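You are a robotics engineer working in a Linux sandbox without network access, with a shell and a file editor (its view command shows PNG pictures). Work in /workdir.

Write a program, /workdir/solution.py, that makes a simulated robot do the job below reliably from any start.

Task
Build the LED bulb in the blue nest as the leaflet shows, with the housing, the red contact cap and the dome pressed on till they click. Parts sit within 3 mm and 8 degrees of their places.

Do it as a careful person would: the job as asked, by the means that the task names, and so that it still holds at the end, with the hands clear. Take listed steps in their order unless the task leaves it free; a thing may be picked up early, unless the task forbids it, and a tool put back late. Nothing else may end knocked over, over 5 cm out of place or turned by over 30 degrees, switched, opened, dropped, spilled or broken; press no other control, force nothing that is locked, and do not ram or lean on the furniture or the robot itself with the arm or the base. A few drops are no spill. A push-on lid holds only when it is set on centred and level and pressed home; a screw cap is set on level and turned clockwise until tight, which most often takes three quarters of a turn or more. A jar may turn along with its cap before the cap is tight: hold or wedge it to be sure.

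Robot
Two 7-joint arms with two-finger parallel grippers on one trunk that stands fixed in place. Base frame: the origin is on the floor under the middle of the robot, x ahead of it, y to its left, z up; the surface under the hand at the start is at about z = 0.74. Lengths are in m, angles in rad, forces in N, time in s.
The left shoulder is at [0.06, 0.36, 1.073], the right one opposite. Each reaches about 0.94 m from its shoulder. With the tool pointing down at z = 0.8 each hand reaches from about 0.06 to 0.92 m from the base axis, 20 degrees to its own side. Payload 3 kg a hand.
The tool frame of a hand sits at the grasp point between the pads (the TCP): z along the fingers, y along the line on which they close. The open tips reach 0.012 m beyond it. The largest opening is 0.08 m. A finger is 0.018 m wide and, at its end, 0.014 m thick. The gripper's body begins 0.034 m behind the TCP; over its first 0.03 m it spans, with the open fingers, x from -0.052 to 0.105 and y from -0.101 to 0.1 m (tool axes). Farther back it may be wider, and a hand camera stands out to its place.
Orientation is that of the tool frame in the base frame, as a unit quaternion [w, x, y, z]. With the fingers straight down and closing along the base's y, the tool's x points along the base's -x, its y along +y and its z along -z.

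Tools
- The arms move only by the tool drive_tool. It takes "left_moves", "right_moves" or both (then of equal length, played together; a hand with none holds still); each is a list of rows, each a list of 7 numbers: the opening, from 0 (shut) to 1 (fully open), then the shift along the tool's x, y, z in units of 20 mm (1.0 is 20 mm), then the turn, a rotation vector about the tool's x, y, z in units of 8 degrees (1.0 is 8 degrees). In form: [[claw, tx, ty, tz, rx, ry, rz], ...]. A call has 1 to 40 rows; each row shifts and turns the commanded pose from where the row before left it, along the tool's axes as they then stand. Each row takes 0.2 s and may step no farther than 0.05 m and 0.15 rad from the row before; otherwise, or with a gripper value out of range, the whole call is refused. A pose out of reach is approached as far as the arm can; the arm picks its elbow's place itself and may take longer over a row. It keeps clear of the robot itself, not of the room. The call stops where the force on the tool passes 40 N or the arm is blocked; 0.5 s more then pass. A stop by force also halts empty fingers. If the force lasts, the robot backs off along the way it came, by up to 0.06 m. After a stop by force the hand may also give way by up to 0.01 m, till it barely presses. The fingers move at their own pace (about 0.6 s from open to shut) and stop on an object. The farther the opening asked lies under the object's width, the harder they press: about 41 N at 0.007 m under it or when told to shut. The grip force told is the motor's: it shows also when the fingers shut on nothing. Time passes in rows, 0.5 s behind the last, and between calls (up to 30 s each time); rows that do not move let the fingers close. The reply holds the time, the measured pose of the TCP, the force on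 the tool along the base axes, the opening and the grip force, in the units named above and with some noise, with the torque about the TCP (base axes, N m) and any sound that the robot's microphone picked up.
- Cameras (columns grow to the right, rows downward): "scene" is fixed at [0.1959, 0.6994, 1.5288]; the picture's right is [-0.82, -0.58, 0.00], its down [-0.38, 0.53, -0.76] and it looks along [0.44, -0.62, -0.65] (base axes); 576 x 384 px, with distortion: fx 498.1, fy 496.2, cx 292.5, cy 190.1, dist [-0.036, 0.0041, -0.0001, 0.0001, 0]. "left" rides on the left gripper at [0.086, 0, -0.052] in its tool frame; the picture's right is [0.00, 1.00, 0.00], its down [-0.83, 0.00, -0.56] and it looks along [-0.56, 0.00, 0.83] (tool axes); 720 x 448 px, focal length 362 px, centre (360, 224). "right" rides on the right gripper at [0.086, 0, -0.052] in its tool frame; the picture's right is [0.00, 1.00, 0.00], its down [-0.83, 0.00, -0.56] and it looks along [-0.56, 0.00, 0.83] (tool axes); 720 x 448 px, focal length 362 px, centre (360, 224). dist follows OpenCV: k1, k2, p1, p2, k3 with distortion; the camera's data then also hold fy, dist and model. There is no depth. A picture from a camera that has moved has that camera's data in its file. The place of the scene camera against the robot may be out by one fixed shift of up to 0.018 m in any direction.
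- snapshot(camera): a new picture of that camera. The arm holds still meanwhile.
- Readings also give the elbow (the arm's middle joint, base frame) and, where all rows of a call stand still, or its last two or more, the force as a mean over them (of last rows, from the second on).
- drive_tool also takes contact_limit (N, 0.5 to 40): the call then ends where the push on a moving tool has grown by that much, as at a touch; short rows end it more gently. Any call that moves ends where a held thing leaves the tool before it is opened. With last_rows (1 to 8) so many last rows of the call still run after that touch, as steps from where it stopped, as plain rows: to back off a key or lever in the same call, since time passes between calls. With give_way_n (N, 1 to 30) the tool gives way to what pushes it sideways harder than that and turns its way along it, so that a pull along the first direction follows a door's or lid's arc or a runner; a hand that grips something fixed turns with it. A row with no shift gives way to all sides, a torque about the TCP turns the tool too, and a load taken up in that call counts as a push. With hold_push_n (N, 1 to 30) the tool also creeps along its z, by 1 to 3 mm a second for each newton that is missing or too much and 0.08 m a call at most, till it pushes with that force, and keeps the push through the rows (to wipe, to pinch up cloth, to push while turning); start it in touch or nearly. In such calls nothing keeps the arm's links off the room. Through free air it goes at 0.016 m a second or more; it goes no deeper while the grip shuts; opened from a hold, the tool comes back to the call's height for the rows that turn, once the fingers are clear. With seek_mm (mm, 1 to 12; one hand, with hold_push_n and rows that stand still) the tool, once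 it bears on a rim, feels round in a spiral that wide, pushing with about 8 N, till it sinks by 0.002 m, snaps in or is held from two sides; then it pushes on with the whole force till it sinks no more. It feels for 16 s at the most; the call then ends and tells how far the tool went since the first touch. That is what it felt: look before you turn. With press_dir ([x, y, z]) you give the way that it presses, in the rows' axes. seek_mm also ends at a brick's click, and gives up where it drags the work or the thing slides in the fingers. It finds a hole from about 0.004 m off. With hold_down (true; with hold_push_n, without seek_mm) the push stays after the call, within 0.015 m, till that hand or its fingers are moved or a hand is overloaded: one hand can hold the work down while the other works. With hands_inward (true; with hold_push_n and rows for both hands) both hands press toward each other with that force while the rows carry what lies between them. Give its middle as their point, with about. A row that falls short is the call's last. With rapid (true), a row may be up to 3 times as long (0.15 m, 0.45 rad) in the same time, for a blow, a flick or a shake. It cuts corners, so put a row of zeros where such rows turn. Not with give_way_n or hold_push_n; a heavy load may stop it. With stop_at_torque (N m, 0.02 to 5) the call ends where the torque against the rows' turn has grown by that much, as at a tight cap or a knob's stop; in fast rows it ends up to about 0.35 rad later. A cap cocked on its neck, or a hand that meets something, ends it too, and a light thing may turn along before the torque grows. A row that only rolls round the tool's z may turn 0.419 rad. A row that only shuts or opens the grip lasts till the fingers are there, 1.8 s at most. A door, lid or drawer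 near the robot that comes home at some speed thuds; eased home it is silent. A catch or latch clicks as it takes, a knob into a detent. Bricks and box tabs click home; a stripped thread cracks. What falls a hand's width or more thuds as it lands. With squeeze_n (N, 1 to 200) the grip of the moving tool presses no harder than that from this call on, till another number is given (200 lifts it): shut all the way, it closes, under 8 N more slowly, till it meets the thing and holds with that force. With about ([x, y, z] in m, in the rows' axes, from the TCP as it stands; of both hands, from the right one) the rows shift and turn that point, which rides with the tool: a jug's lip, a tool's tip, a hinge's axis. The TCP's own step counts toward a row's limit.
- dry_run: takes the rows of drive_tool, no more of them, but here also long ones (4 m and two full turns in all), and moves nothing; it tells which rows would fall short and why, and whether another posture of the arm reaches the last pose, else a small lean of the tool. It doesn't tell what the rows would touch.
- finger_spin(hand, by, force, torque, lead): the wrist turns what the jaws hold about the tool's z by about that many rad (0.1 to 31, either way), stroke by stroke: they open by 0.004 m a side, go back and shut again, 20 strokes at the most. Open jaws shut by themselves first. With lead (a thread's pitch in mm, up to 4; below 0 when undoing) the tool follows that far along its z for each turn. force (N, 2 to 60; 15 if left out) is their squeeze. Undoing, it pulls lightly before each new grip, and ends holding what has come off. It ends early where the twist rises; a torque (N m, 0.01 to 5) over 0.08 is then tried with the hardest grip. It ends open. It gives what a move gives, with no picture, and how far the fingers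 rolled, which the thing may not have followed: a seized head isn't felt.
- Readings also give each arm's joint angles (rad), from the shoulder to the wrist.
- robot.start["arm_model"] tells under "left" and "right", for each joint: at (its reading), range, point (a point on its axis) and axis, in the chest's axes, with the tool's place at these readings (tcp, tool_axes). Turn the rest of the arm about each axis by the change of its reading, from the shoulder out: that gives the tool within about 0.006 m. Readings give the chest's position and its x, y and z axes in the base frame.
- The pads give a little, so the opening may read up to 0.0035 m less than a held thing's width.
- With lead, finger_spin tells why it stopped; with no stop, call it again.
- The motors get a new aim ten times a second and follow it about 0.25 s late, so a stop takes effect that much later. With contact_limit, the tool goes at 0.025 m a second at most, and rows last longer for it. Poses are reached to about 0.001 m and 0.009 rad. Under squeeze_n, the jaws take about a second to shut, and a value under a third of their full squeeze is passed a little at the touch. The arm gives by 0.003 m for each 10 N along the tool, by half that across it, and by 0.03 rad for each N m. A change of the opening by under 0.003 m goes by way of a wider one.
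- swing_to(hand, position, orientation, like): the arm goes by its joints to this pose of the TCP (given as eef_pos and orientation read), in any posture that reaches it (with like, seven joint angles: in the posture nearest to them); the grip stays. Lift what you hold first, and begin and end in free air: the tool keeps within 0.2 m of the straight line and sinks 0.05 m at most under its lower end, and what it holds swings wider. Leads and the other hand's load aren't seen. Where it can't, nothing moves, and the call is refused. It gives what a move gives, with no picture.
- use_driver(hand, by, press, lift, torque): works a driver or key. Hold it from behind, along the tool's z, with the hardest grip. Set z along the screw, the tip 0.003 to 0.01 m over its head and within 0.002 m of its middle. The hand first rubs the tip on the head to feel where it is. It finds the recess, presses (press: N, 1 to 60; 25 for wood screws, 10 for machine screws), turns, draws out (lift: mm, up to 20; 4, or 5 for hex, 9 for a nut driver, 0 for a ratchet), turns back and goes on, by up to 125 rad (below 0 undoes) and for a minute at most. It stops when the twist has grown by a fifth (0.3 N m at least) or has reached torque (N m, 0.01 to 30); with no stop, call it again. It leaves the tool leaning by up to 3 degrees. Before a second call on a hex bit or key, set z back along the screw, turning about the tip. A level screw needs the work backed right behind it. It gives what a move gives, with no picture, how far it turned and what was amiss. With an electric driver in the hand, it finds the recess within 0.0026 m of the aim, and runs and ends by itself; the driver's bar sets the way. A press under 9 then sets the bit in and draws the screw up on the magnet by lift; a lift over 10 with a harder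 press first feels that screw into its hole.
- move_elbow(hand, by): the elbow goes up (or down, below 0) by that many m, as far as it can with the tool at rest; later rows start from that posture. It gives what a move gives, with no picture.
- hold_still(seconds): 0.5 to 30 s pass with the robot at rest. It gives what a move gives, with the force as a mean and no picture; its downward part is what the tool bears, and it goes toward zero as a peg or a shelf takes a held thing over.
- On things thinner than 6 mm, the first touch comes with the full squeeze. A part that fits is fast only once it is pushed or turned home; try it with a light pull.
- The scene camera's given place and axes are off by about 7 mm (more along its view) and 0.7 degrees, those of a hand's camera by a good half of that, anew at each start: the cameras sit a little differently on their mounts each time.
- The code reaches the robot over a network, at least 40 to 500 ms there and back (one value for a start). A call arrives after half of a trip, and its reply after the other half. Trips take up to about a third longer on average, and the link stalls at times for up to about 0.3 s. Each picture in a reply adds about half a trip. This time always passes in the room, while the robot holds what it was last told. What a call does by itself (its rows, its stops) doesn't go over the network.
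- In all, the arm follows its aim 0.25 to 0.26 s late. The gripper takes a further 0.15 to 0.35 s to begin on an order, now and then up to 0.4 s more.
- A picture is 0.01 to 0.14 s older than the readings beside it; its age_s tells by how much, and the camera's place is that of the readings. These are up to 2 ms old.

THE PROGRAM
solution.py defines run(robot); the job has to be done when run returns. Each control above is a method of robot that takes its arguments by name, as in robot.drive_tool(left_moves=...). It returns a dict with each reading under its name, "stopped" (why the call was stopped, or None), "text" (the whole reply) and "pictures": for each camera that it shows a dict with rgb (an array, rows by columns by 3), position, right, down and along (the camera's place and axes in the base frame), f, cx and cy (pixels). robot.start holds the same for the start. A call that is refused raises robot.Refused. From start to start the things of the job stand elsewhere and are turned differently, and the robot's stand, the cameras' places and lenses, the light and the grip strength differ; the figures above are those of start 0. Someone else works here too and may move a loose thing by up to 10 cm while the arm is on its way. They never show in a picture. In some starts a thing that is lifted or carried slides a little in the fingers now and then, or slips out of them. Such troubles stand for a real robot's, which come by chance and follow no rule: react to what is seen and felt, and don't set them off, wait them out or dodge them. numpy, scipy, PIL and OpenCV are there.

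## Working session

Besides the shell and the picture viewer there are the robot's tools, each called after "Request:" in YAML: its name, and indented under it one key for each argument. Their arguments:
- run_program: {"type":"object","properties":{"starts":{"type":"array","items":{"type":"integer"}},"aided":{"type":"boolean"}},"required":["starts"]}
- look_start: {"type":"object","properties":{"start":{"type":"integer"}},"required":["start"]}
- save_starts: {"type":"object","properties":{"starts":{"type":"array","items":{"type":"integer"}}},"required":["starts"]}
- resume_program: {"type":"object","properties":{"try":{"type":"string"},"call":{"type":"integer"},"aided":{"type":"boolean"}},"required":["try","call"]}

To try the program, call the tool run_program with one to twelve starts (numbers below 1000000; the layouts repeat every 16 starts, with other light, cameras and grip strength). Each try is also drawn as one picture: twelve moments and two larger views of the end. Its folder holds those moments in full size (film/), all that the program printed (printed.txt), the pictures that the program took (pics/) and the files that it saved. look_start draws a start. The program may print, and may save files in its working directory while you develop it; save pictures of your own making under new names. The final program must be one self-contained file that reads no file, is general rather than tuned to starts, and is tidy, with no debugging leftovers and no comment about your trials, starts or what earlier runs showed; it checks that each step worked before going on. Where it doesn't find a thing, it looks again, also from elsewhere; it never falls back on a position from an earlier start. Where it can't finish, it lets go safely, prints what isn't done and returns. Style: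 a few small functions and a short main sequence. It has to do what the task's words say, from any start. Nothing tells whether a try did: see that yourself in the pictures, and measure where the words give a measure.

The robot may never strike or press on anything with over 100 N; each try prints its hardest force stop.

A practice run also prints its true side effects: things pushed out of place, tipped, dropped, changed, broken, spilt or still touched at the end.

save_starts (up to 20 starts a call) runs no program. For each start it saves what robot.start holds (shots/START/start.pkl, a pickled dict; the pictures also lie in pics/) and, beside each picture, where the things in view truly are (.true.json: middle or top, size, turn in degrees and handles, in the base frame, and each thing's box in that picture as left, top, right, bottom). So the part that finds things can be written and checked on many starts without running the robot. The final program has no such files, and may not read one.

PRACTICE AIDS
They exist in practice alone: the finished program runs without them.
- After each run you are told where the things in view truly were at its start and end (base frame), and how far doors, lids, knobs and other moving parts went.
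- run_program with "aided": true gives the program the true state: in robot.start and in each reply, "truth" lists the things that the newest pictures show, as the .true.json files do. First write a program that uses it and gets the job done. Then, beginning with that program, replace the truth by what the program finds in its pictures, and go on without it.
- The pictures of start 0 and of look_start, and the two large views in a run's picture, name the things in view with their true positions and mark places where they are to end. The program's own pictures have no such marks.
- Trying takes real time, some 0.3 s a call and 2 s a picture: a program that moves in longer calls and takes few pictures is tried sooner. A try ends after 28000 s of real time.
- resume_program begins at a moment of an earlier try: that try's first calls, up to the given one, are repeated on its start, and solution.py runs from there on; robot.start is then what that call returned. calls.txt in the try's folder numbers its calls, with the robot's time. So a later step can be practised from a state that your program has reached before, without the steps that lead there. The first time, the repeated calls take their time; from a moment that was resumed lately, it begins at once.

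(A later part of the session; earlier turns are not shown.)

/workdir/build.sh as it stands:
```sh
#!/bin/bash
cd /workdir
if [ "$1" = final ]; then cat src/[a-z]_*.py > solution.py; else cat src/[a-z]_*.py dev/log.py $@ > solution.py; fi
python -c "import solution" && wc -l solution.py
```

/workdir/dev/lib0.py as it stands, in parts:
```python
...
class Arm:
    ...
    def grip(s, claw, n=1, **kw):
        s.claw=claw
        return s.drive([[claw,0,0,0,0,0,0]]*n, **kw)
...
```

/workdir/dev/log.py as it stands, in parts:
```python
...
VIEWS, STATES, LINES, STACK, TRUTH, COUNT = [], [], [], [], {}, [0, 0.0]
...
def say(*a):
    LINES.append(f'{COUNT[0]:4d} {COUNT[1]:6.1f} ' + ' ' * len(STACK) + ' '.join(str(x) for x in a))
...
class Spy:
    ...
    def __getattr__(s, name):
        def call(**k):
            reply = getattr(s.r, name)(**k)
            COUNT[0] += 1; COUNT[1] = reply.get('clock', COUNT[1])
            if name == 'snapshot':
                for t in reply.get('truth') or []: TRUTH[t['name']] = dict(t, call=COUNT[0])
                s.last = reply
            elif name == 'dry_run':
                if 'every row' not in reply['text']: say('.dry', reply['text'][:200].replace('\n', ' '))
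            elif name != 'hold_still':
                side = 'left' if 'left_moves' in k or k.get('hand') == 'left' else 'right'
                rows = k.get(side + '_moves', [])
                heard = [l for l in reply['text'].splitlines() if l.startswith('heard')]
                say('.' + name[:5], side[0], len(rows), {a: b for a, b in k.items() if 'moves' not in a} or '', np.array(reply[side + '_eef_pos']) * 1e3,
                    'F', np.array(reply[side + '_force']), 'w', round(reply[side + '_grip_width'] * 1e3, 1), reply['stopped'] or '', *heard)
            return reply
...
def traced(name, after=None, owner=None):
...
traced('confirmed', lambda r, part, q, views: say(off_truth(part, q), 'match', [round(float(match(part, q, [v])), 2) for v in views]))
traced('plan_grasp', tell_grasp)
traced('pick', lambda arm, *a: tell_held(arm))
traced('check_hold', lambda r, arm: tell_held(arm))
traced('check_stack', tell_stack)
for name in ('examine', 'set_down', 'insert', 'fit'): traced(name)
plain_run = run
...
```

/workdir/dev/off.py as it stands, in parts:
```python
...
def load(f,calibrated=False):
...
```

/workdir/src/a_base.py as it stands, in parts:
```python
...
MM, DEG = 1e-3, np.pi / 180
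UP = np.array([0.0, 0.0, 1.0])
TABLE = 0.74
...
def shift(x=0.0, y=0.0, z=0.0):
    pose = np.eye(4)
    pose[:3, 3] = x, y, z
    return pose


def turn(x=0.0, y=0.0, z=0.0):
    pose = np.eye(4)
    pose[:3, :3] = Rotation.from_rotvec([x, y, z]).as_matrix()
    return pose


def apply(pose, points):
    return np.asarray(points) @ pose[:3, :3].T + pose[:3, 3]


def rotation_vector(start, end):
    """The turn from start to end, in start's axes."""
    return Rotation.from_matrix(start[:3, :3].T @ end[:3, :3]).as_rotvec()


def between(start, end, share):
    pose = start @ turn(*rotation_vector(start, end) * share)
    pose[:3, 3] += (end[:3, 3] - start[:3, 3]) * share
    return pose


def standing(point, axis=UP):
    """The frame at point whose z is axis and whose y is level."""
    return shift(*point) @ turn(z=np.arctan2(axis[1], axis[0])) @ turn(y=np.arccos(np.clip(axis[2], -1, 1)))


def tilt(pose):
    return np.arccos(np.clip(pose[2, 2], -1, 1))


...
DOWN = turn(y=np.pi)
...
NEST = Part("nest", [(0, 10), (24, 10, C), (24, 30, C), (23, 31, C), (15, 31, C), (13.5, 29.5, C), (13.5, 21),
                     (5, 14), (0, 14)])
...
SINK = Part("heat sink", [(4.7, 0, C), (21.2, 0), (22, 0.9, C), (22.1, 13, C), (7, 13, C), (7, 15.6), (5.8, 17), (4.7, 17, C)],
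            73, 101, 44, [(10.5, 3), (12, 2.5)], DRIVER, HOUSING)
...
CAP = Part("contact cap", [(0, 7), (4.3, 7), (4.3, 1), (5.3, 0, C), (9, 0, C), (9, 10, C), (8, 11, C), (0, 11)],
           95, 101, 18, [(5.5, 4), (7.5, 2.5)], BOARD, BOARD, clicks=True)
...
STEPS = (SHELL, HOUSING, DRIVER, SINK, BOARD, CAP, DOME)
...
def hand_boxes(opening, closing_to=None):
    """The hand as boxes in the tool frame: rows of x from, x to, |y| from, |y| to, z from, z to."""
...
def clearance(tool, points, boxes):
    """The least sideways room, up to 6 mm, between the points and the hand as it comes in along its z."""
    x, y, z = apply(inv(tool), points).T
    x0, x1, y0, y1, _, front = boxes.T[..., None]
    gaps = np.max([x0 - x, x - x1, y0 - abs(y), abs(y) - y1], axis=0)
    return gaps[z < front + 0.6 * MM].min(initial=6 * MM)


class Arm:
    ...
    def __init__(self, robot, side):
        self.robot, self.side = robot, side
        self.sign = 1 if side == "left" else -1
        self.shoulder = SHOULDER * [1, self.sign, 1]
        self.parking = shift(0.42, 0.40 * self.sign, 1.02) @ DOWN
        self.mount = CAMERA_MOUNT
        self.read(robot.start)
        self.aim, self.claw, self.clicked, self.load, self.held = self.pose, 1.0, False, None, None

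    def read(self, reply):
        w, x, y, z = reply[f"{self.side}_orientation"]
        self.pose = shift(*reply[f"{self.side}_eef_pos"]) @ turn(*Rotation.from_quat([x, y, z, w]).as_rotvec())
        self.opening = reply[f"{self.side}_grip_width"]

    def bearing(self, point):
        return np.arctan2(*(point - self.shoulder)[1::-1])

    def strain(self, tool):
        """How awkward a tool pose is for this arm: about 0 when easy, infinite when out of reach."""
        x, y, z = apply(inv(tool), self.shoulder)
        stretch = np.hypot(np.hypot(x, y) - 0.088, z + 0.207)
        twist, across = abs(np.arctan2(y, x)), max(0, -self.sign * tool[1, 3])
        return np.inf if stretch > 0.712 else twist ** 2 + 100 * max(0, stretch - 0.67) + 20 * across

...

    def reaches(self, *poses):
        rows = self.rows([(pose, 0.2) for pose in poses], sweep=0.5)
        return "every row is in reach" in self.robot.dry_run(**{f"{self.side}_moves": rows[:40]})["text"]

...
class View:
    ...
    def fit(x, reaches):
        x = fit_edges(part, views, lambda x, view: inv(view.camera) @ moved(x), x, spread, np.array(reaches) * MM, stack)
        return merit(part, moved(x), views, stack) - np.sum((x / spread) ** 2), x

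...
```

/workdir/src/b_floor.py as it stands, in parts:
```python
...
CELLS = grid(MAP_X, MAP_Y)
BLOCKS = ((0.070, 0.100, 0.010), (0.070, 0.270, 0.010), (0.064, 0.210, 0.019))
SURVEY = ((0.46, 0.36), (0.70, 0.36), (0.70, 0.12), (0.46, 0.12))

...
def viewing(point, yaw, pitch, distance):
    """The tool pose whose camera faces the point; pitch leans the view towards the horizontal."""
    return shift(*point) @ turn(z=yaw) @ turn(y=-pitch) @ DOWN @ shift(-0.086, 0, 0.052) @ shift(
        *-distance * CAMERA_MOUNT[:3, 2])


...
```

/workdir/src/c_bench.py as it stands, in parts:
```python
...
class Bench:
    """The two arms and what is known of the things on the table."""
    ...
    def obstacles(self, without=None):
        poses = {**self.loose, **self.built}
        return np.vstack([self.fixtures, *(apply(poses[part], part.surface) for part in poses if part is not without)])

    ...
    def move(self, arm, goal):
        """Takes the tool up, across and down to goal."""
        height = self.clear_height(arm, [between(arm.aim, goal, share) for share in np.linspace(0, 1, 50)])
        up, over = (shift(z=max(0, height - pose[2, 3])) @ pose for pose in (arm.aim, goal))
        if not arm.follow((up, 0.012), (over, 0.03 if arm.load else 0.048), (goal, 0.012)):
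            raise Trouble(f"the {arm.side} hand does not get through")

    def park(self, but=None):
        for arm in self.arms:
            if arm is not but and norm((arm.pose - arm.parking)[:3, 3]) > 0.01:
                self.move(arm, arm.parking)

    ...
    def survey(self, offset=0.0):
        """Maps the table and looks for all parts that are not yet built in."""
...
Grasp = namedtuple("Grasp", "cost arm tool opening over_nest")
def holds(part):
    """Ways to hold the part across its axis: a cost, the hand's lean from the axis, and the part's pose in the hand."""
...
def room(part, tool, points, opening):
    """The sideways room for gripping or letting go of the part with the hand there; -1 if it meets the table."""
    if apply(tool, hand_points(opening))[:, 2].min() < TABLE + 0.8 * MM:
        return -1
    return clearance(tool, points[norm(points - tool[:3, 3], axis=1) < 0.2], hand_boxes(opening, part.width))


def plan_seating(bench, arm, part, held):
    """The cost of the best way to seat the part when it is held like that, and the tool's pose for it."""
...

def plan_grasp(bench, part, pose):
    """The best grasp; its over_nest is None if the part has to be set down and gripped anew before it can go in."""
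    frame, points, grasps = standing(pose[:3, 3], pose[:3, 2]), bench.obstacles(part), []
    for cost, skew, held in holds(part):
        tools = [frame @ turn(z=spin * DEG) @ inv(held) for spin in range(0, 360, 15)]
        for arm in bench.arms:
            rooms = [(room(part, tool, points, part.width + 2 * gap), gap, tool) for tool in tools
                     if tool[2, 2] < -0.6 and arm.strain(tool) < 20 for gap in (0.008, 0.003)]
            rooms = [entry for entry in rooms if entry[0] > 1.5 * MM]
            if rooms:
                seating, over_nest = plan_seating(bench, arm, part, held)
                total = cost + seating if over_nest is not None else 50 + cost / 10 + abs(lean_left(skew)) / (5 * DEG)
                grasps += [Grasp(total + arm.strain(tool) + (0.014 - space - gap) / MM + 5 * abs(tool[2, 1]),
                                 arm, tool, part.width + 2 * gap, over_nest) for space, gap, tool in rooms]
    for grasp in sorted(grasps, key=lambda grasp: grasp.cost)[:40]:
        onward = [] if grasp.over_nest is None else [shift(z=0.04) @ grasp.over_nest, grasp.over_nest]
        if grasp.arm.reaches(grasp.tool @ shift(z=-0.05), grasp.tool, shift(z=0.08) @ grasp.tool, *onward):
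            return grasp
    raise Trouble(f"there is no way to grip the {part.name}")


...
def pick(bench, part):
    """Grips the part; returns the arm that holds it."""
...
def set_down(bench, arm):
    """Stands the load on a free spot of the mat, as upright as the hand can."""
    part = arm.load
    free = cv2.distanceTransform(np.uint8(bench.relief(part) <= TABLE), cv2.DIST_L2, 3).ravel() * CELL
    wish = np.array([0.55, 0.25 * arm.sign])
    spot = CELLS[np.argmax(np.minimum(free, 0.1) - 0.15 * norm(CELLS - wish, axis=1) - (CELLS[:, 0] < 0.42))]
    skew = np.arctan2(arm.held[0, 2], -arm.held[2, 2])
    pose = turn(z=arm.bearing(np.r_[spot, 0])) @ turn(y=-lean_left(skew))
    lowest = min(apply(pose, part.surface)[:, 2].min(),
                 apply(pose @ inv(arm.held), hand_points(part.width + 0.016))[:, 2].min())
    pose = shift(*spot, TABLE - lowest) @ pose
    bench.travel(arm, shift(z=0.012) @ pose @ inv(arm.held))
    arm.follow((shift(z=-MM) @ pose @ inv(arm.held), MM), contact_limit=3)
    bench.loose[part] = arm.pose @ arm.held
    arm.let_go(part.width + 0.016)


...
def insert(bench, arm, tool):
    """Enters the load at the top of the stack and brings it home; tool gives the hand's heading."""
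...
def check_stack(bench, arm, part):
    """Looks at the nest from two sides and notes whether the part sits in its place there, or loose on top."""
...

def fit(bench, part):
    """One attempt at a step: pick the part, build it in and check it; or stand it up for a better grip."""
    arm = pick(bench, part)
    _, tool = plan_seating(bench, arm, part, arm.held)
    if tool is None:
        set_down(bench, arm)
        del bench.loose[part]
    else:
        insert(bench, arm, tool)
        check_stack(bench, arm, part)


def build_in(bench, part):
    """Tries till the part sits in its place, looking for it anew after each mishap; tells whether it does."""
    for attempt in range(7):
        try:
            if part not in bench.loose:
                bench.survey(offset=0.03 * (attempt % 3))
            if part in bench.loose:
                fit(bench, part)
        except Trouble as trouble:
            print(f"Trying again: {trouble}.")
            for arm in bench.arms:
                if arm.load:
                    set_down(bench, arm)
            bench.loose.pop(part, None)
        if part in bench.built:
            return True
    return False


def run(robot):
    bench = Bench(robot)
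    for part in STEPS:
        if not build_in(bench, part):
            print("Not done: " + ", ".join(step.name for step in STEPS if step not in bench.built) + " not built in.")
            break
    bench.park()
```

```bash
cd /workdir && cat > dev/t4.py <<'EOF'
from off import *
class R:
    start=pickle.load(open('shots/1/start.pkl','rb'))
    def dry_run(s,**k): return {'text':'every row is in reach'}
def scene(name):
    b=Bench(R()); fx,loose,nest=pickle.load(open(f'tmp/scene_{name}.pkl','rb'))
    P={p.name:p for p in STEPS}; b.fixtures=fx; b.loose={P[k]:v for k,v in loose.items()}; b.built[NEST]=nest
    return b
def stretch(arm,tool):
    x, y, z = apply(inv(tool), arm.shoulder); return np.hypot(np.hypot(x, y) - 0.088, z + 0.207)
if __name__=='__main__':
    b=scene('011_start12'); A=b.arms[0]
    for x,y in ((.7,.36),(.7,.25),(.7,.12),(.67,.15)): print(x,y,stretch(A,viewing((x,y,1.10),0,-20*DEG,0)))
    q=b.loose[SINK]; print(q[:3,3],tilt(q)/DEG, b.built[NEST][:3,3], b.loose[CAP][:3,3])
    f=b.fixtures; near=f[(abs(f[:,1]+.023)<.12)&(f[:,0]>.8)&(f[:,2]>.752)]
    for y in np.arange(-.14,.1,.03):
        s=near[abs(near[:,1]-y)<.006]
        if len(s): print(round(y,2),s[np.argsort(s[:,0])][0]*1000)
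    q=shift(*q[:2,3],TABLE)
    for c,skew,held in holds(SINK):
        for arm in b.arms:
            r=[]
            for spin in range(0,360,15):
                tool=q@turn(z=spin*DEG)@inv(held)
                if stretch(arm,tool)<.719: r.append((spin,round(stretch(arm,tool),3),round(room(SINK,tool,b.obstacles(SINK),SINK.width+.006)*1e3,1)))
            print(round(c,1),round(skew/DEG),arm.side,r)
    print(min(stretch(b.arms[1],q@turn(z=s*DEG)@inv(h)) for c,k,h in holds(SINK) if abs(k)<.01 for s in range(0,360,15)))
EOF
python dev/t4.py; python - <<'EOF'
import json,glob
for t in json.load(open(glob.glob('/workdir/shots/12/pics/*scene*.true.json')[0])): print(t) if isinstance(t,dict) and t.get('name') in('leaflet','heat sink','contact cap') else 0
EOF
ls shots/12/pics
```

```text
0.7 0.36 0.7125386647319977
0.7 0.25 0.7198968200378376
0.7 0.12 0.7470324785572383
0.67 0.15 0.7109295575862493
[ 0.85 -0.02  0.74] 0.4426499704545522 [ 0.74 -0.05  0.74] [ 0.75 -0.    0.75]
-0.14 [ 937.  -142.   772.1]
-0.11 [ 937.  -115.   772.1]
-0.08 [928.  -79.  760.7]
-0.05 [928.  -52.  766.4]
-0.02 [928.  -25.  772.1]
0.01 [919.  11. 850.]
0.04 [919.  38. 850.]
0.07 [919.   65.  760.7]
26.0 -130 left []
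26.0 -130 right []
24.0 -120 left []
24.0 -120 right []
22.0 -110 left [(330, np.float64(0.715), -1000.0), (345, np.float64(0.717), -1000.0)]
22.0 -110 right [(0, np.float64(0.709), -1000.0), (15, np.float64(0.698), -1000.0), (30, np.float64(0.698), -1000.0), (45, np.float64(0.707), -1000.0)]
20.0 -100 left [(0, np.float64(0.713), -1000.0), (315, np.float64(0.708), -1000.0), (330, np.float64(0.703), -1000.0), (345, np.float64(0.704), -1000.0)]
20.0 -100 right [(0, np.float64(0.693), -1000.0), (15, np.float64(0.685), -1000.0), (30, np.float64(0.685), -1000.0), (45, np.float64(0.692), -1000.0), (60, np.float64(0.71), -1000.0), (345, np.float64(0.713), -1000.0)]
18.0 -90 left [(0, np.float64(0.704), -1000.0), (300, np.float64(0.712), -1000.0), (315, np.float64(0.701), -1000.0), (330, np.float64(0.699), -1000.0), (345, np.float64(0.699), -1000.0)]
18.0 -90 right [(0, np.float64(0.685), -1000.0), (15, np.float64(0.681), -1000.0), (30, np.float64(0.681), -1000.0), (45, np.float64(0.684), -1000.0), (60, np.float64(0.699), -1000.0), (345, np.float64(0.701), -1000.0)]
16.0 -80 left [(0, np.float64(0.7), -1000.0), (15, np.float64(0.715), -1000.0), (300, np.float64(0.706), -1000.0), (315, np.float64(0.699), -1000.0), (330, np.float64(0.705), -1000.0), (345, np.float64(0.702), -1000.0)]
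16.0 -80 right [(0, np.float64(0.681), -1000.0), (15, np.float64(0.685), -1000.0), (30, np.float64(0.686), -1000.0), (45, np.float64(0.681), -1000.0), (60, np.float64(0.691), -1000.0), (75, np.float64(0.719), -1000.0), (345, np.float64(0.693), -1000.0)]
14.0 -70 left [(0, np.float64(0.7), -1000.0), (15, np.float64(0.712), -1000.0), (300, np.float64(0.704), -1000.0), (315, np.float64(0.7), -1000.0), (330, np.float64(0.715), -1000.0), (345, np.float64(0.706), -1000.0)]
14.0 -70 right [(0, np.float64(0.681), -1000.0), (15, np.float64(0.691), -1000.0), (30, np.float64(0.693), -1000.0), (45, np.float64(0.681), -1000.0), (60, np.float64(0.688), -1000.0), (75, np.float64(0.713), -1000.0), (330, np.float64(0.716), -1000.0), (345, np.float64(0.69), -1000.0)]
12.0 -60 left [(0, np.float64(0.7), -1000.0), (15, np.float64(0.711), -1000.0), (300, np.float64(0.704), -1000.0), (315, np.float64(0.7), -1000.0), (330, np.float64(0.706), -1000.0), (345, np.float64(0.703), -1000.0)]
12.0 -60 right [(0, np.float64(0.681), -1000.0), (15, np.float64(0.686), -1000.0), (30, np.float64(0.687), -1000.0), (45, np.float64(0.681), -1000.0), (60, np.float64(0.688), -1000.0), (75, np.float64(0.71), -1000.0), (330, np.float64(0.713), -1000.0), (345, np.float64(0.69), -1000.0)]
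10.0 -50 left [(0, np.float64(0.702), -1000.0), (15, np.float64(0.714), -1000.0), (300, np.float64(0.707), -1000.0), (315, np.float64(0.7), -1000.0), (330, np.float64(0.7), -1000.0), (345, np.float64(0.699), -1000.0)]
10.0 -50 right [(0, np.float64(0.683), -1000.0), (15, np.float64(0.681), -1000.0), (30, np.float64(0.681), -1000.0), (45, np.float64(0.682), -1000.0), (60, np.float64(0.691), -1000.0), (75, np.float64(0.712), -1000.0), (330, np.float64(0.714), -1000.0), (345, np.float64(0.693), -1000.0)]
8.0 -40 left [(0, np.float64(0.709), -1000.0), (300, np.float64(0.714), -1000.0), (315, np.float64(0.705), -1000.0), (330, np.float64(0.702), -1000.0), (345, np.float64(0.703), -1000.0)]
8.0 -40 right [(0, np.float64(0.688), -1000.0), (15, np.float64(0.684), -1000.0), (30, np.float64(0.684), -1000.0), (45, np.float64(0.688), -1000.0), (60, np.float64(0.698), -1000.0), (75, np.float64(0.717), -1000.0), (330, np.float64(0.719), -1000.0), (345, np.float64(0.699), -1000.0)]
6.0 -30 left [(315, np.float64(0.718), -1000.0), (330, np.float64(0.714), -1000.0), (345, np.float64(0.715), -1000.0)]
6.0 -30 right [(0, np.float64(0.701), -1000.0), (15, np.float64(0.696), -1000.0), (30, np.float64(0.695), -1000.0), (45, np.float64(0.7), -1000.0), (60, np.float64(0.71), -1000.0), (345, np.float64(0.711), -1000.0)]
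4.0 -20 left []
4.0 -20 right [(15, np.float64(0.715), np.float64(-19.5)), (30, np.float64(0.715), np.float64(-13.8))]
2.0 -10 left []
2.0 -10 right []
0.0 0 left []
0.0 0 right []
2.0 10 left []
2.0 10 right []
4.0 20 left []
4.0 20 right [(195, np.float64(0.715), np.float64(-14.1)), (210, np.float64(0.715), np.float64(-10.9))]
6.0 30 left [(135, np.float64(0.718), np.float64(-0.4)), (150, np.float64(0.714), np.float64(6.0)), (165, np.float64(0.715), np.float64(6.0))]
6.0 30 right [(165, np.float64(0.711), np.float64(6.0)), (180, np.float64(0.701), np.float64(5.3)), (195, np.float64(0.696), np.float64(6.0)), (210, np.float64(0.695), np.float64(-5.0)), (225, np.float64(0.7), np.float64(6.0)), (240, np.float64(0.71), np.float64(6.0))]
8.0 40 left [(120, np.float64(0.714), np.float64(-11.8)), (135, np.float64(0.705), np.float64(-11.9)), (150, np.float64(0.702), np.float64(3.5)), (165, np.float64(0.703), np.float64(6.0)), (180, np.float64(0.709), np.float64(-1.1))]
8.0 40 right [(150, np.float64(0.719), np.float64(3.5)), (165, np.float64(0.699), np.float64(6.0)), (180, np.float64(0.688), np.float64(-1.1)), (195, np.float64(0.684), np.float64(-0.7)), (210, np.float64(0.684), np.float64(-1.5)), (225, np.float64(0.688), np.float64(5.4)), (240, np.float64(0.698), np.float64(1.7)), (255, np.float64(0.717), np.float64(-12.3))]
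10.0 50 left [(120, np.float64(0.707), np.float64(-18.9)), (135, np.float64(0.7), np.float64(-18.1)), (150, np.float64(0.7), np.float64(-5.9)), (165, np.float64(0.699), np.float64(-6.1)), (180, np.float64(0.702), np.float64(-10.8)), (195, np.float64(0.714), np.float64(-13.9))]
10.0 50 right [(150, np.float64(0.714), np.float64(-5.9)), (165, np.float64(0.693), np.float64(-6.1)), (180, np.float64(0.683), np.float64(-10.8)), (195, np.float64(0.681), np.float64(-13.9)), (210, np.float64(0.681), np.float64(-9.5)), (225, np.float64(0.682), np.float64(-2.1)), (240, np.float64(0.691), np.float64(-7.4)), (255, np.float64(0.712), np.float64(-19.2))]
12.0 60 left [(120, np.float64(0.704), -1000.0), (135, np.float64(0.7), -1000.0), (150, np.float64(0.706), -1000.0), (165, np.float64(0.703), -1000.0), (180, np.float64(0.7), -1000.0), (195, np.float64(0.711), -1000.0)]
12.0 60 right [(150, np.float64(0.713), -1000.0), (165, np.float64(0.69), -1000.0), (180, np.float64(0.681), -1000.0), (195, np.float64(0.686), -1000.0), (210, np.float64(0.687), -1000.0), (225, np.float64(0.681), -1000.0), (240, np.float64(0.688), -1000.0), (255, np.float64(0.71), -1000.0)]
14.0 70 left [(120, np.float64(0.704), -1000.0), (135, np.float64(0.7), -1000.0), (150, np.float64(0.715), -1000.0), (165, np.float64(0.706), -1000.0), (180, np.float64(0.7), -1000.0), (195, np.float64(0.712), -1000.0)]
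14.0 70 right [(150, np.float64(0.716), -1000.0), (165, np.float64(0.69), -1000.0), (180, np.float64(0.681), -1000.0), (195, np.float64(0.691), -1000.0), (210, np.float64(0.693), -1000.0), (225, np.float64(0.681), -1000.0), (240, np.float64(0.688), -1000.0), (255, np.float64(0.713), -1000.0)]
16.0 80 left [(120, np.float64(0.706), -1000.0), (135, np.float64(0.699), -1000.0), (150, np.float64(0.705), -1000.0), (165, np.float64(0.702), -1000.0), (180, np.float64(0.7), -1000.0), (195, np.float64(0.715), -1000.0)]
16.0 80 right [(165, np.float64(0.693), -1000.0), (180, np.float64(0.681), -1000.0), (195, np.float64(0.685), -1000.0), (210, np.float64(0.686), -1000.0), (225, np.float64(0.681), -1000.0), (240, np.float64(0.691), -1000.0), (255, np.float64(0.719), -1000.0)]
18.0 90 left [(120, np.float64(0.712), -1000.0), (135, np.float64(0.701), -1000.0), (150, np.float64(0.699), -1000.0), (165, np.float64(0.699), -1000.0), (180, np.float64(0.704), -1000.0)]
18.0 90 right [(165, np.float64(0.701), -1000.0), (180, np.float64(0.685), -1000.0), (195, np.float64(0.681), -1000.0), (210, np.float64(0.681), -1000.0), (225, np.float64(0.684), -1000.0), (240, np.float64(0.699), -1000.0)]
20.0 100 left [(135, np.float64(0.708), -1000.0), (150, np.float64(0.703), -1000.0), (165, np.float64(0.704), -1000.0), (180, np.float64(0.713), -1000.0)]
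20.0 100 right [(165, np.float64(0.713), -1000.0), (180, np.float64(0.693), -1000.0), (195, np.float64(0.685), -1000.0), (210, np.float64(0.685), -1000.0), (225, np.float64(0.692), -1000.0), (240, np.float64(0.71), -1000.0)]
22.0 110 left [(150, np.float64(0.715), -1000.0), (165, np.float64(0.717), -1000.0)]
22.0 110 right [(180, np.float64(0.709), -1000.0), (195, np.float64(0.698), -1000.0), (210, np.float64(0.698), -1000.0), (225, np.float64(0.707), -1000.0)]
24.0 120 left []
24.0 120 right []
26.0 130 left []
26.0 130 right []
28.0 -130 left []
28.0 -130 right []
26.0 -120 left []
26.0 -120 right [(15, np.float64(0.719), -1000.0), (30, np.float64(0.718), -1000.0)]
24.0 -110 left [(330, np.float64(0.714), -1000.0), (345, np.float64(0.716), -1000.0)]
24.0 -110 right [(0, np.float64(0.708), -1000.0), (15, np.float64(0.697), -1000.0), (30, np.float64(0.697), -1000.0), (45, np.float64(0.706), -1000.0)]
22.0 -100 left [(0, np.float64(0.712), -1000.0), (315, np.float64(0.707), -1000.0), (330, np.float64(0.702), -1000.0), (345, np.float64(0.703), -1000.0)]
22.0 -100 right [(0, np.float64(0.692), -1000.0), (15, np.float64(0.684), -1000.0), (30, np.float64(0.684), -1000.0), (45, np.float64(0.691), -1000.0), (60, np.float64(0.71), -1000.0), (345, np.float64(0.712), -1000.0)]
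20.0 -90 left [(0, np.float64(0.703), -1000.0), (300, np.float64(0.712), -1000.0), (315, np.float64(0.7), -1000.0), (330, np.float64(0.698), -1000.0), (345, np.float64(0.698), -1000.0)]
20.0 -90 right [(0, np.float64(0.684), -1000.0), (15, np.float64(0.68), -1000.0), (30, np.float64(0.68), -1000.0), (45, np.float64(0.683), -1000.0), (60, np.float64(0.698), -1000.0), (345, np.float64(0.7), -1000.0)]
18.0 -80 left [(0, np.float64(0.699), -1000.0), (15, np.float64(0.714), -1000.0), (300, np.float64(0.705), -1000.0), (315, np.float64(0.698), -1000.0), (330, np.float64(0.704), -1000.0), (345, np.float64(0.701), -1000.0)]
18.0 -80 right [(0, np.float64(0.68), -1000.0), (15, np.float64(0.684), -1000.0), (30, np.float64(0.685), -1000.0), (45, np.float64(0.68), -1000.0), (60, np.float64(0.691), -1000.0), (75, np.float64(0.718), -1000.0), (345, np.float64(0.692), -1000.0)]
16.0 -70 left [(0, np.float64(0.699), -1000.0), (15, np.float64(0.711), -1000.0), (300, np.float64(0.703), -1000.0), (315, np.float64(0.699), -1000.0), (330, np.float64(0.714), -1000.0), (345, np.float64(0.705), -1000.0)]
16.0 -70 right [(0, np.float64(0.68), -1000.0), (15, np.float64(0.69), -1000.0), (30, np.float64(0.692), -1000.0), (45, np.float64(0.68), -1000.0), (60, np.float64(0.687), -1000.0), (75, np.float64(0.712), -1000.0), (330, np.float64(0.715), -1000.0), (345, np.float64(0.689), -1000.0)]
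14.0 -60 left [(0, np.float64(0.699), -1000.0), (15, np.float64(0.71), -1000.0), (300, np.float64(0.703), -1000.0), (315, np.float64(0.699), -1000.0), (330, np.float64(0.705), -1000.0), (345, np.float64(0.701), -1000.0)]
14.0 -60 right [(0, np.float64(0.68), -1000.0), (15, np.float64(0.685), -1000.0), (30, np.float64(0.686), -1000.0), (45, np.float64(0.68), -1000.0), (60, np.float64(0.687), -1000.0), (75, np.float64(0.71), -1000.0), (330, np.float64(0.712), -1000.0), (345, np.float64(0.689), -1000.0)]
12.0 -50 left [(0, np.float64(0.701), -1000.0), (15, np.float64(0.714), -1000.0), (300, np.float64(0.706), -1000.0), (315, np.float64(0.699), -1000.0), (330, np.float64(0.699), -1000.0), (345, np.float64(0.698), -1000.0)]
12.0 -50 right [(0, np.float64(0.682), -1000.0), (15, np.float64(0.68), -1000.0), (30, np.float64(0.68), -1000.0), (45, np.float64(0.681), -1000.0), (60, np.float64(0.69), -1000.0), (75, np.float64(0.711), -1000.0), (330, np.float64(0.713), -1000.0), (345, np.float64(0.692), -1000.0)]
10.0 -40 left [(0, np.float64(0.708), -1000.0), (300, np.float64(0.714), -1000.0), (315, np.float64(0.704), -1000.0), (330, np.float64(0.701), -1000.0), (345, np.float64(0.702), -1000.0)]
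10.0 -40 right [(0, np.float64(0.688), -1000.0), (15, np.float64(0.683), -1000.0), (30, np.float64(0.683), -1000.0), (45, np.float64(0.687), -1000.0), (60, np.float64(0.697), -1000.0), (75, np.float64(0.716), -1000.0), (330, np.float64(0.718), -1000.0), (345, np.float64(0.699), -1000.0)]
8.0 -30 left [(315, np.float64(0.717), -1000.0), (330, np.float64(0.713), -1000.0), (345, np.float64(0.714), -1000.0)]
8.0 -30 right [(0, np.float64(0.7), -1000.0), (15, np.float64(0.695), -1000.0), (30, np.float64(0.695), -1000.0), (45, np.float64(0.699), -1000.0), (60, np.float64(0.709), -1000.0), (345, np.float64(0.71), -1000.0)]
6.0 -20 left []
6.0 -20 right [(15, np.float64(0.715), np.float64(-19.3)), (30, np.float64(0.715), np.float64(-13.8)), (45, np.float64(0.719), np.float64(6.0))]
4.0 -10 left []
4.0 -10 right []
2.0 0 left []
2.0 0 right []
4.0 10 left []
4.0 10 right []
6.0 20 left []
6.0 20 right [(195, np.float64(0.715), np.float64(-14.3)), (210, np.float64(0.715), np.float64(-11.4)), (225, np.float64(0.719), np.float64(-3.6))]
8.0 30 left [(135, np.float64(0.717), np.float64(4.1)), (150, np.float64(0.713), np.float64(6.0)), (165, np.float64(0.714), np.float64(6.0))]
8.0 30 right [(165, np.float64(0.71), np.float64(6.0)), (180, np.float64(0.7), np.float64(6.0)), (195, np.float64(0.695), np.float64(6.0)), (210, np.float64(0.695), np.float64(6.0)), (225, np.float64(0.699), np.float64(6.0)), (240, np.float64(0.709), np.float64(6.0))]
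10.0 40 left [(120, np.float64(0.714), np.float64(-9.1)), (135, np.float64(0.704), np.float64(-9.5)), (150, np.float64(0.701), np.float64(4.4)), (165, np.float64(0.702), np.float64(6.0)), (180, np.float64(0.708), np.float64(-0.9))]
10.0 40 right [(150, np.float64(0.718), np.float64(4.4)), (165, np.float64(0.699), np.float64(6.0)), (180, np.float64(0.688), np.float64(-0.9)), (195, np.float64(0.683), np.float64(0.3)), (210, np.float64(0.683), np.float64(-0.5)), (225, np.float64(0.687), np.float64(6.0)), (240, np.float64(0.697), np.float64(2.6)), (255, np.float64(0.716), np.float64(-9.4))]
12.0 50 left [(120, np.float64(0.706), np.float64(-17.0)), (135, np.float64(0.699), np.float64(-17.6)), (150, np.float64(0.699), np.float64(-4.7)), (165, np.float64(0.698), np.float64(-4.9)), (180, np.float64(0.701), np.float64(-10.1)), (195, np.float64(0.714), np.float64(-12.7))]
12.0 50 right [(150, np.float64(0.713), np.float64(-4.7)), (165, np.float64(0.692), np.float64(-4.9)), (180, np.float64(0.682), np.float64(-10.1)), (195, np.float64(0.68), np.float64(-12.7)), (210, np.float64(0.68), np.float64(-8.4)), (225, np.float64(0.681), np.float64(-1.0)), (240, np.float64(0.69), np.float64(-6.2)), (255, np.float64(0.711), np.float64(-18.1))]
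14.0 60 left [(120, np.float64(0.703), -1000.0), (135, np.float64(0.699), -1000.0), (150, np.float64(0.705), -1000.0), (165, np.float64(0.701), -1000.0), (180, np.float64(0.699), -1000.0), (195, np.float64(0.71), -1000.0)]
14.0 60 right [(150, np.float64(0.712), -1000.0), (165, np.float64(0.689), -1000.0), (180, np.float64(0.68), -1000.0), (195, np.float64(0.685), -1000.0), (210, np.float64(0.686), -1000.0), (225, np.float64(0.68), -1000.0), (240, np.float64(0.687), -1000.0), (255, np.float64(0.71), -1000.0)]
16.0 70 left [(120, np.float64(0.703), -1000.0), (135, np.float64(0.699), -1000.0), (150, np.float64(0.714), -1000.0), (165, np.float64(0.705), -1000.0), (180, np.float64(0.699), -1000.0), (195, np.float64(0.711), -1000.0)]
16.0 70 right [(150, np.float64(0.715), -1000.0), (165, np.float64(0.689), -1000.0), (180, np.float64(0.68), -1000.0), (195, np.float64(0.69), -1000.0), (210, np.float64(0.692), -1000.0), (225, np.float64(0.68), -1000.0), (240, np.float64(0.687), -1000.0), (255, np.float64(0.712), -1000.0)]
18.0 80 left [(120, np.float64(0.705), -1000.0), (135, np.float64(0.698), -1000.0), (150, np.float64(0.704), -1000.0), (165, np.float64(0.701), -1000.0), (180, np.float64(0.699), -1000.0), (195, np.float64(0.714), -1000.0)]
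18.0 80 right [(165, np.float64(0.692), -1000.0), (180, np.float64(0.68), -1000.0), (195, np.float64(0.684), -1000.0), (210, np.float64(0.685), -1000.0), (225, np.float64(0.68), -1000.0), (240, np.float64(0.691), -1000.0), (255, np.float64(0.718), -1000.0)]
20.0 90 left [(120, np.float64(0.712), -1000.0), (135, np.float64(0.7), -1000.0), (150, np.float64(0.698), -1000.0), (165, np.float64(0.698), -1000.0), (180, np.float64(0.703), -1000.0)]
20.0 90 right [(165, np.float64(0.7), -1000.0), (180, np.float64(0.684), -1000.0), (195, np.float64(0.68), -1000.0), (210, np.float64(0.68), -1000.0), (225, np.float64(0.683), -1000.0), (240, np.float64(0.698), -1000.0)]
22.0 100 left [(135, np.float64(0.707), -1000.0), (150, np.float64(0.702), -1000.0), (165, np.float64(0.703), -1000.0), (180, np.float64(0.712), -1000.0)]
22.0 100 right [(165, np.float64(0.712), -1000.0), (180, np.float64(0.692), -1000.0), (195, np.float64(0.684), -1000.0), (210, np.float64(0.684), -1000.0), (225, np.float64(0.691), -1000.0), (240, np.float64(0.71), -1000.0)]
24.0 110 left [(150, np.float64(0.714), -1000.0), (165, np.float64(0.716), -1000.0)]
24.0 110 right [(180, np.float64(0.708), -1000.0), (195, np.float64(0.697), -1000.0), (210, np.float64(0.697), -1000.0), (225, np.float64(0.706), -1000.0)]
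26.0 120 left []
26.0 120 right [(195, np.float64(0.719), -1000.0), (210, np.float64(0.718), -1000.0)]
28.0 130 left []
28.0 130 right []
0.7747116271502622
000_left.json
000_left.png
000_left.true.json
000_right.json
000_right.png
000_right.true.json
000_scene.json
000_scene.png
000_scene.true.json
```

```bash
cd /workdir && cat > dev/t5.py <<'EOF'
from t4 import *
b=scene('011_start12')
for p in STEPS[:3]: b.built[p]=b.built[NEST]@shift(z=p.seat); del b.loose[p]
q=shift(*b.loose[SINK][:2,3],TABLE); pts=b.obstacles(SINK)
for c,skew,held in holds(SINK):
  if abs(skew)<.8:
    for arm in b.arms:
        r=[]
        for spin in range(0,360,15):
            tool=q@turn(z=spin*DEG)@inv(held); m=room(SINK,tool,pts,SINK.width+.006)
            if stretch(arm,tool)<.719 and m>-.02:
                near=pts[norm(pts-tool[:3,3],axis=1)<.2]; bx=hand_boxes(SINK.width+.006,SINK.width)
                k=int(np.argmin([clearance(tool,near,bx[i:i+1]) for i in range(7)]))
                r.append(f'{spin}:{stretch(arm,tool):.3f}/{m*1e3:.0f}/b{k}')
        if r: print(round(c,1),round(skew/DEG),arm.side,*r)
EOF
python dev/t5.py; python - <<'EOF'
import json,glob
d=json.load(open('/workdir/shots/12/pics/000_scene.true.json')); print(str(d)[:200])
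EOF
```

```text
4.0 -20 right 15:0.715/-20/b5 30:0.715/-16/b5
4.0 20 right 195:0.715/-14/b5 210:0.715/-11/b5
6.0 -20 right 15:0.715/-20/b5 30:0.715/-16/b5 45:0.719/-15/b6
6.0 20 right 195:0.715/-14/b5 210:0.715/-11/b5 225:0.719/-15/b6
{'time_s': 0.0, 'things': [{'name': 'screw shell', 'centre': [0.661, -0.116, 0.753], 'size': [0.026, 0.026, 0.026], 'yaw': -13.0, 'tilt': 0, 'foot_top_z': [0.74, 0.766], 'box': [288, 244, 303, 262]}, 
```

View /workdir/runs/013_start2/film/04_116s.png

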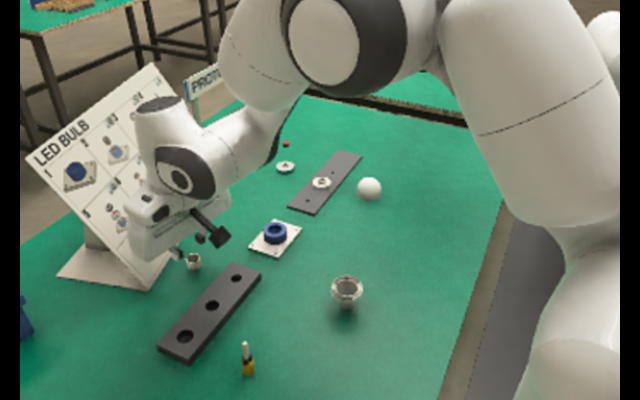

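```bash
cd /workdir && python - <<'EOF'
s=open('src/a_base.py').read()
s=s.replace('''def standing(point, axis=UP):''','''def spun(pose, angle):
    """The pose turned about the vertical through its origin."""
    return shift(*pose[:3, 3]) @ turn(z=angle) @ shift(*-pose[:3, 3]) @ pose


def standing(point, axis=UP):''')
a=s.index('    def strain(self, tool):'); b=s.index('    def reaches(self')
s=s[:a]+'''    def twist(self, tool):
        """How far the hand is turned from facing away from the shoulder; the wrist goes farther inward than outward."""
        yaw = np.arctan2(-tool[1, 0] - tool[0, 1], tool[1, 1] - tool[0, 0]) - self.bearing(tool[:3, 3])
        return (yaw + (180 + 45 * self.sign) * DEG) % (2 * np.pi) - (180 + 45 * self.sign) * DEG

    def strain(self, tool):
        """How awkward a tool pose is for this arm: about 0 when easy, infinite when out of reach."""
        x, y, z = apply(inv(tool), self.shoulder)
        stretch, twist = np.hypot(np.hypot(x, y) - 0.088, z + 0.207), self.twist(tool)
        if stretch > 0.712 or not -195 * DEG < twist * self.sign < 110 * DEG:
            return np.inf
        return twist ** 2 + 100 * max(0, stretch - 0.67) + 20 * max(0, -self.sign * tool[1, 3])

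    def way(self, start, goal, step, sweep):
        """Poses from start to goal, at most step and sweep apart, turning the way round that the wrist allows."""
        first, last = (self.bearing(pose[:3, 3]) + self.twist(pose) for pose in (start, goal))
        unturned = spun(goal, first - last)
        angle = abs(last - first) + norm(rotation_vector(start, unturned))
        count = int(max(norm((goal - start)[:3, 3]) / step, angle / sweep)) + 1
        return [spun(between(start, unturned, share), (last - first) * share) for share in np.linspace(0, 1, count + 1)]

    def rows(self, path, sweep=0.14):
        """Rows for a path of (pose, longest step) legs."""
        poses = [self.aim]
        for goal, step in path:
            poses += self.way(poses[-1], goal, step, sweep)[1:]
        return [[self.claw, *((inv(a) @ b)[:3, 3] / 0.02).tolist(), *(rotation_vector(a, b) / (8 * DEG)).tolist()]
                for a, b in zip(poses, poses[1:])]

'''+s[b:]
s=s.replace("self.parking = shift(0.42, 0.40 * self.sign, 1.02) @ DOWN","self.parking = shift(0.42, 0.38 * self.sign, 1.04) @ turn(z=-35 * DEG * self.sign) @ turn(y=-15 * DEG) @ DOWN")
open('src/a_base.py','w').write(s)

s=open('src/b_floor.py').read()
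s=s.replace("SURVEY = ((0.46, 0.36), (0.70, 0.36), (0.70, 0.12), (0.46, 0.12))","SURVEY = ((0.46, 0.36), (0.68, 0.38), (0.66, 0.15), (0.46, 0.12))")
open('src/b_floor.py','w').write(s)

s=open('src/c_bench.py').read()
s=s.replace("[between(arm.aim, goal, share) for share in np.linspace(0, 1, 50)]","arm.way(arm.aim, goal, 0.01, 0.08)")
s=s.replace('''def plan_grasp(bench, part, pose):
    """The best grasp; its over_nest is None if the part has to be set down and gripped anew before it can go in."""
    frame, points, grasps = standing(pose[:3, 3], pose[:3, 2]), bench.obstacles(part), []
''','''def grasps(bench, part, pose, points):
    """The grasps that keep clear of the points, the best first.

    over_nest is None where the part has to be set down and gripped anew before it can go in.
    """
    frame, found = standing(pose[:3, 3], pose[:3, 2]), []
''')
s=s.replace('''                grasps += [Grasp(total + arm.strain(tool) + (0.014 - space - gap) / MM + 5 * abs(tool[2, 1]),
                                 arm, tool, part.width + 2 * gap, over_nest) for space, gap, tool in rooms]
    for grasp in sorted(grasps, key=lambda grasp: grasp.cost)[:40]:
''','''                found += [Grasp(total + arm.strain(tool) + (0.014 - space - gap) / MM + 5 * abs(tool[2, 1]),
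                                arm, tool, part.width + 2 * gap, over_nest) for space, gap, tool in rooms]
    return sorted(found, key=lambda grasp: grasp.cost)


def hemmed_in(bench, part):
    """Whether the bulb, as it grows, will take the good grasps on this part away."""
    nest, pose, points = bench.built[NEST], bench.loose[part], bench.obstacles(part)
    if norm((pose - nest)[:2, 3]) > 0.2:
        return False
    bulb = [apply(nest @ shift(z=other.seat), other.surface) for other in STEPS[:STEPS.index(part)]]
    now, later = (min((grasp.cost for grasp in grasps(bench, part, pose, cloud)), default=np.inf)
                  for cloud in (points, np.vstack([points, *bulb])))
    return later > now + 5


def plan_grasp(bench, part, pose):
    for grasp in grasps(bench, part, pose, bench.obstacles(part))[:40]:
''')
s=s.replace('''    wish = np.array([0.55, 0.25 * arm.sign])
    spot = CELLS[np.argmax(np.minimum(free, 0.1) - 0.15 * norm(CELLS - wish, axis=1) - (CELLS[:, 0] < 0.42))]
''','''    free *= (CELLS[:, 0] > 0.42) & (norm(CELLS - bench.built[NEST][:2, 3], axis=1) > 0.15)
    spot = CELLS[np.argmax(np.minimum(free, 0.07) - 0.15 * norm(CELLS - [0.5, 0], axis=1))]
''')
a=s.index('def fit(bench, part):')
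s=s[:a]+'''def fit(bench, part):
    """Picks the part, builds it in and checks it; or stands it up for a better grip."""
    arm = pick(bench, part)
    _, tool = plan_seating(bench, arm, part, arm.held)
    if tool is None:
        set_down(bench, arm)
        del bench.loose[part]
    else:
        insert(bench, arm, tool)
        check_stack(bench, arm, part)
    return part in bench.built


def make_way(bench, part):
    """Moves the part to a free spot if the bulb would get in the way of picking it."""
    if hemmed_in(bench, part):
        set_down(bench, pick(bench, part))
    return True


def persist(bench, action, part):
    """Repeats the action till it works, looking for the part anew after each mishap; tells whether it did."""
    for attempt in range(7):
        try:
            if part not in bench.loose:
                bench.survey(offset=0.03 * (attempt % 3))
            if part in bench.loose and action(bench, part):
                return True
        except Trouble as trouble:
            print(f"Trying again: {trouble}.")
            for arm in bench.arms:
                if arm.load:
                    set_down(bench, arm)
            bench.loose.pop(part, None)
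    return False


def run(robot):
    bench = Bench(robot)
    if not all(persist(bench, action, part) for action in (make_way, fit) for part in STEPS):
        print("Not done: " + ", ".join(part.name for part in STEPS if part not in bench.built) + " not built in.")
    bench.park()
'''
open('src/c_bench.py','w').write(s)
s=open('dev/log.py').read()
s=s.replace("('examine', 'set_down', 'insert', 'fit')","('examine', 'set_down', 'insert', 'fit')").replace("traced('plan_grasp', tell_grasp)","traced('plan_grasp', tell_grasp)\ntraced('hemmed_in', lambda r, *a: LINES.pop() if not r else say('YES'))")
s=s.replace("reply['stopped'] or ''","(reply['stopped'] or '').replace('the force on the tool changed by as much as was asked; the commanded pose now lies on the row\\'s line, as far along as the tool got', 'TOUCH')")
open('dev/log.py','w').write(s)
EOF
cat > dev/t6.py <<'EOF'
from t4 import *
for name in sys.argv[1:]:
    b=scene(name); print(name, b.built[NEST][:2,3])
    for p in STEPS:
        q=b.loose[p]
        if tilt(q)<6*DEG: q=b.loose[p]=shift(*apply(q,p.middle)[:2],TABLE+min((0,.01,.015),key=lambda l:abs(TABLE+l-q[2,3])))
    for p in STEPS:
        t=time.time(); q=b.loose[p]; hm=hemmed_in(b,p)
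        try:
            g=plan_grasp(b,p,q); h=inv(g.tool)@q
            s=f'cost {g.cost:.1f} {g.arm.side} twist {g.arm.twist(g.tool)/DEG:.0f} skew {np.arctan2(h[0,2],-h[2,2])/DEG:.0f} gap {(g.opening-p.width)*500:.0f} direct {g.over_nest is not None} {time.time()-t:.1f}s'
            if g.cost<4 and not hm: continue
        except Trouble as e: s=str(e)
        print('  ',p.name,q[:2,3],round(tilt(q)/DEG),hm,s)
EOF
python dev/t6.py 011_start12 010_start1 011_start0 011_start9 011_start14 011_start15 012_start19 012_start20
```

```text
011_start12 [ 0.74 -0.05]
   heat sink [ 0.85 -0.02] 0 True cost 18.7 right twist 142 skew 30 gap 8 direct True 0.9s
   contact cap [ 0.74 -0.  ] 0 True cost 2.5 right twist 33 skew -0 gap 8 direct True 7.7s
010_start1 [ 0.59 -0.  ]
   screw shell [ 0.55 -0.03] 49 False cost 6.4 right twist -34 skew 20 gap 8 direct True 5.4s
   contact cap [ 0.69 -0.02] 0 True cost 0.1 right twist -13 skew -0 gap 8 direct True 3.7s
011_start0 [0.64 0.15]
   dome [ 0.48 -0.24] 0 False cost 4.5 right twist -1 skew -0 gap 8 direct True 1.3s
011_start9 [ 0.59 -0.05]
011_start14 [ 0.59 -0.1 ]
011_start15 [0.74 0.05]
   diode board [ 0.77 -0.2 ] 0 False cost 4.7 right twist 3 skew -0 gap 8 direct True 0.4s
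   contact cap [ 0.74 -0.05] 7 False cost 5.4 right twist 23 skew -10 gap 8 direct True 1.9s
   dome [ 0.82 -0.38] 13 False cost 6.3 right twist -18 skew -10 gap 8 direct True 0.5s
012_start19 [0.64 0.05]
012_start20 [0.74 0.05]
   housing [0.86 0.1 ] 0 False cost 6.3 left twist 3 skew -20 gap 8 direct True 1.6s
   diode board [ 0.74 -0.14] 0 False cost 4.7 right twist -3 skew -0 gap 8 direct True 1.8s
   dome [ 0.77 -0.41] 0 False cost 4.7 right twist 4 skew -0 gap 8 direct True 0.7s
```

```bash
cd /workdir && ./build.sh
```

```text
1105 solution.py
```

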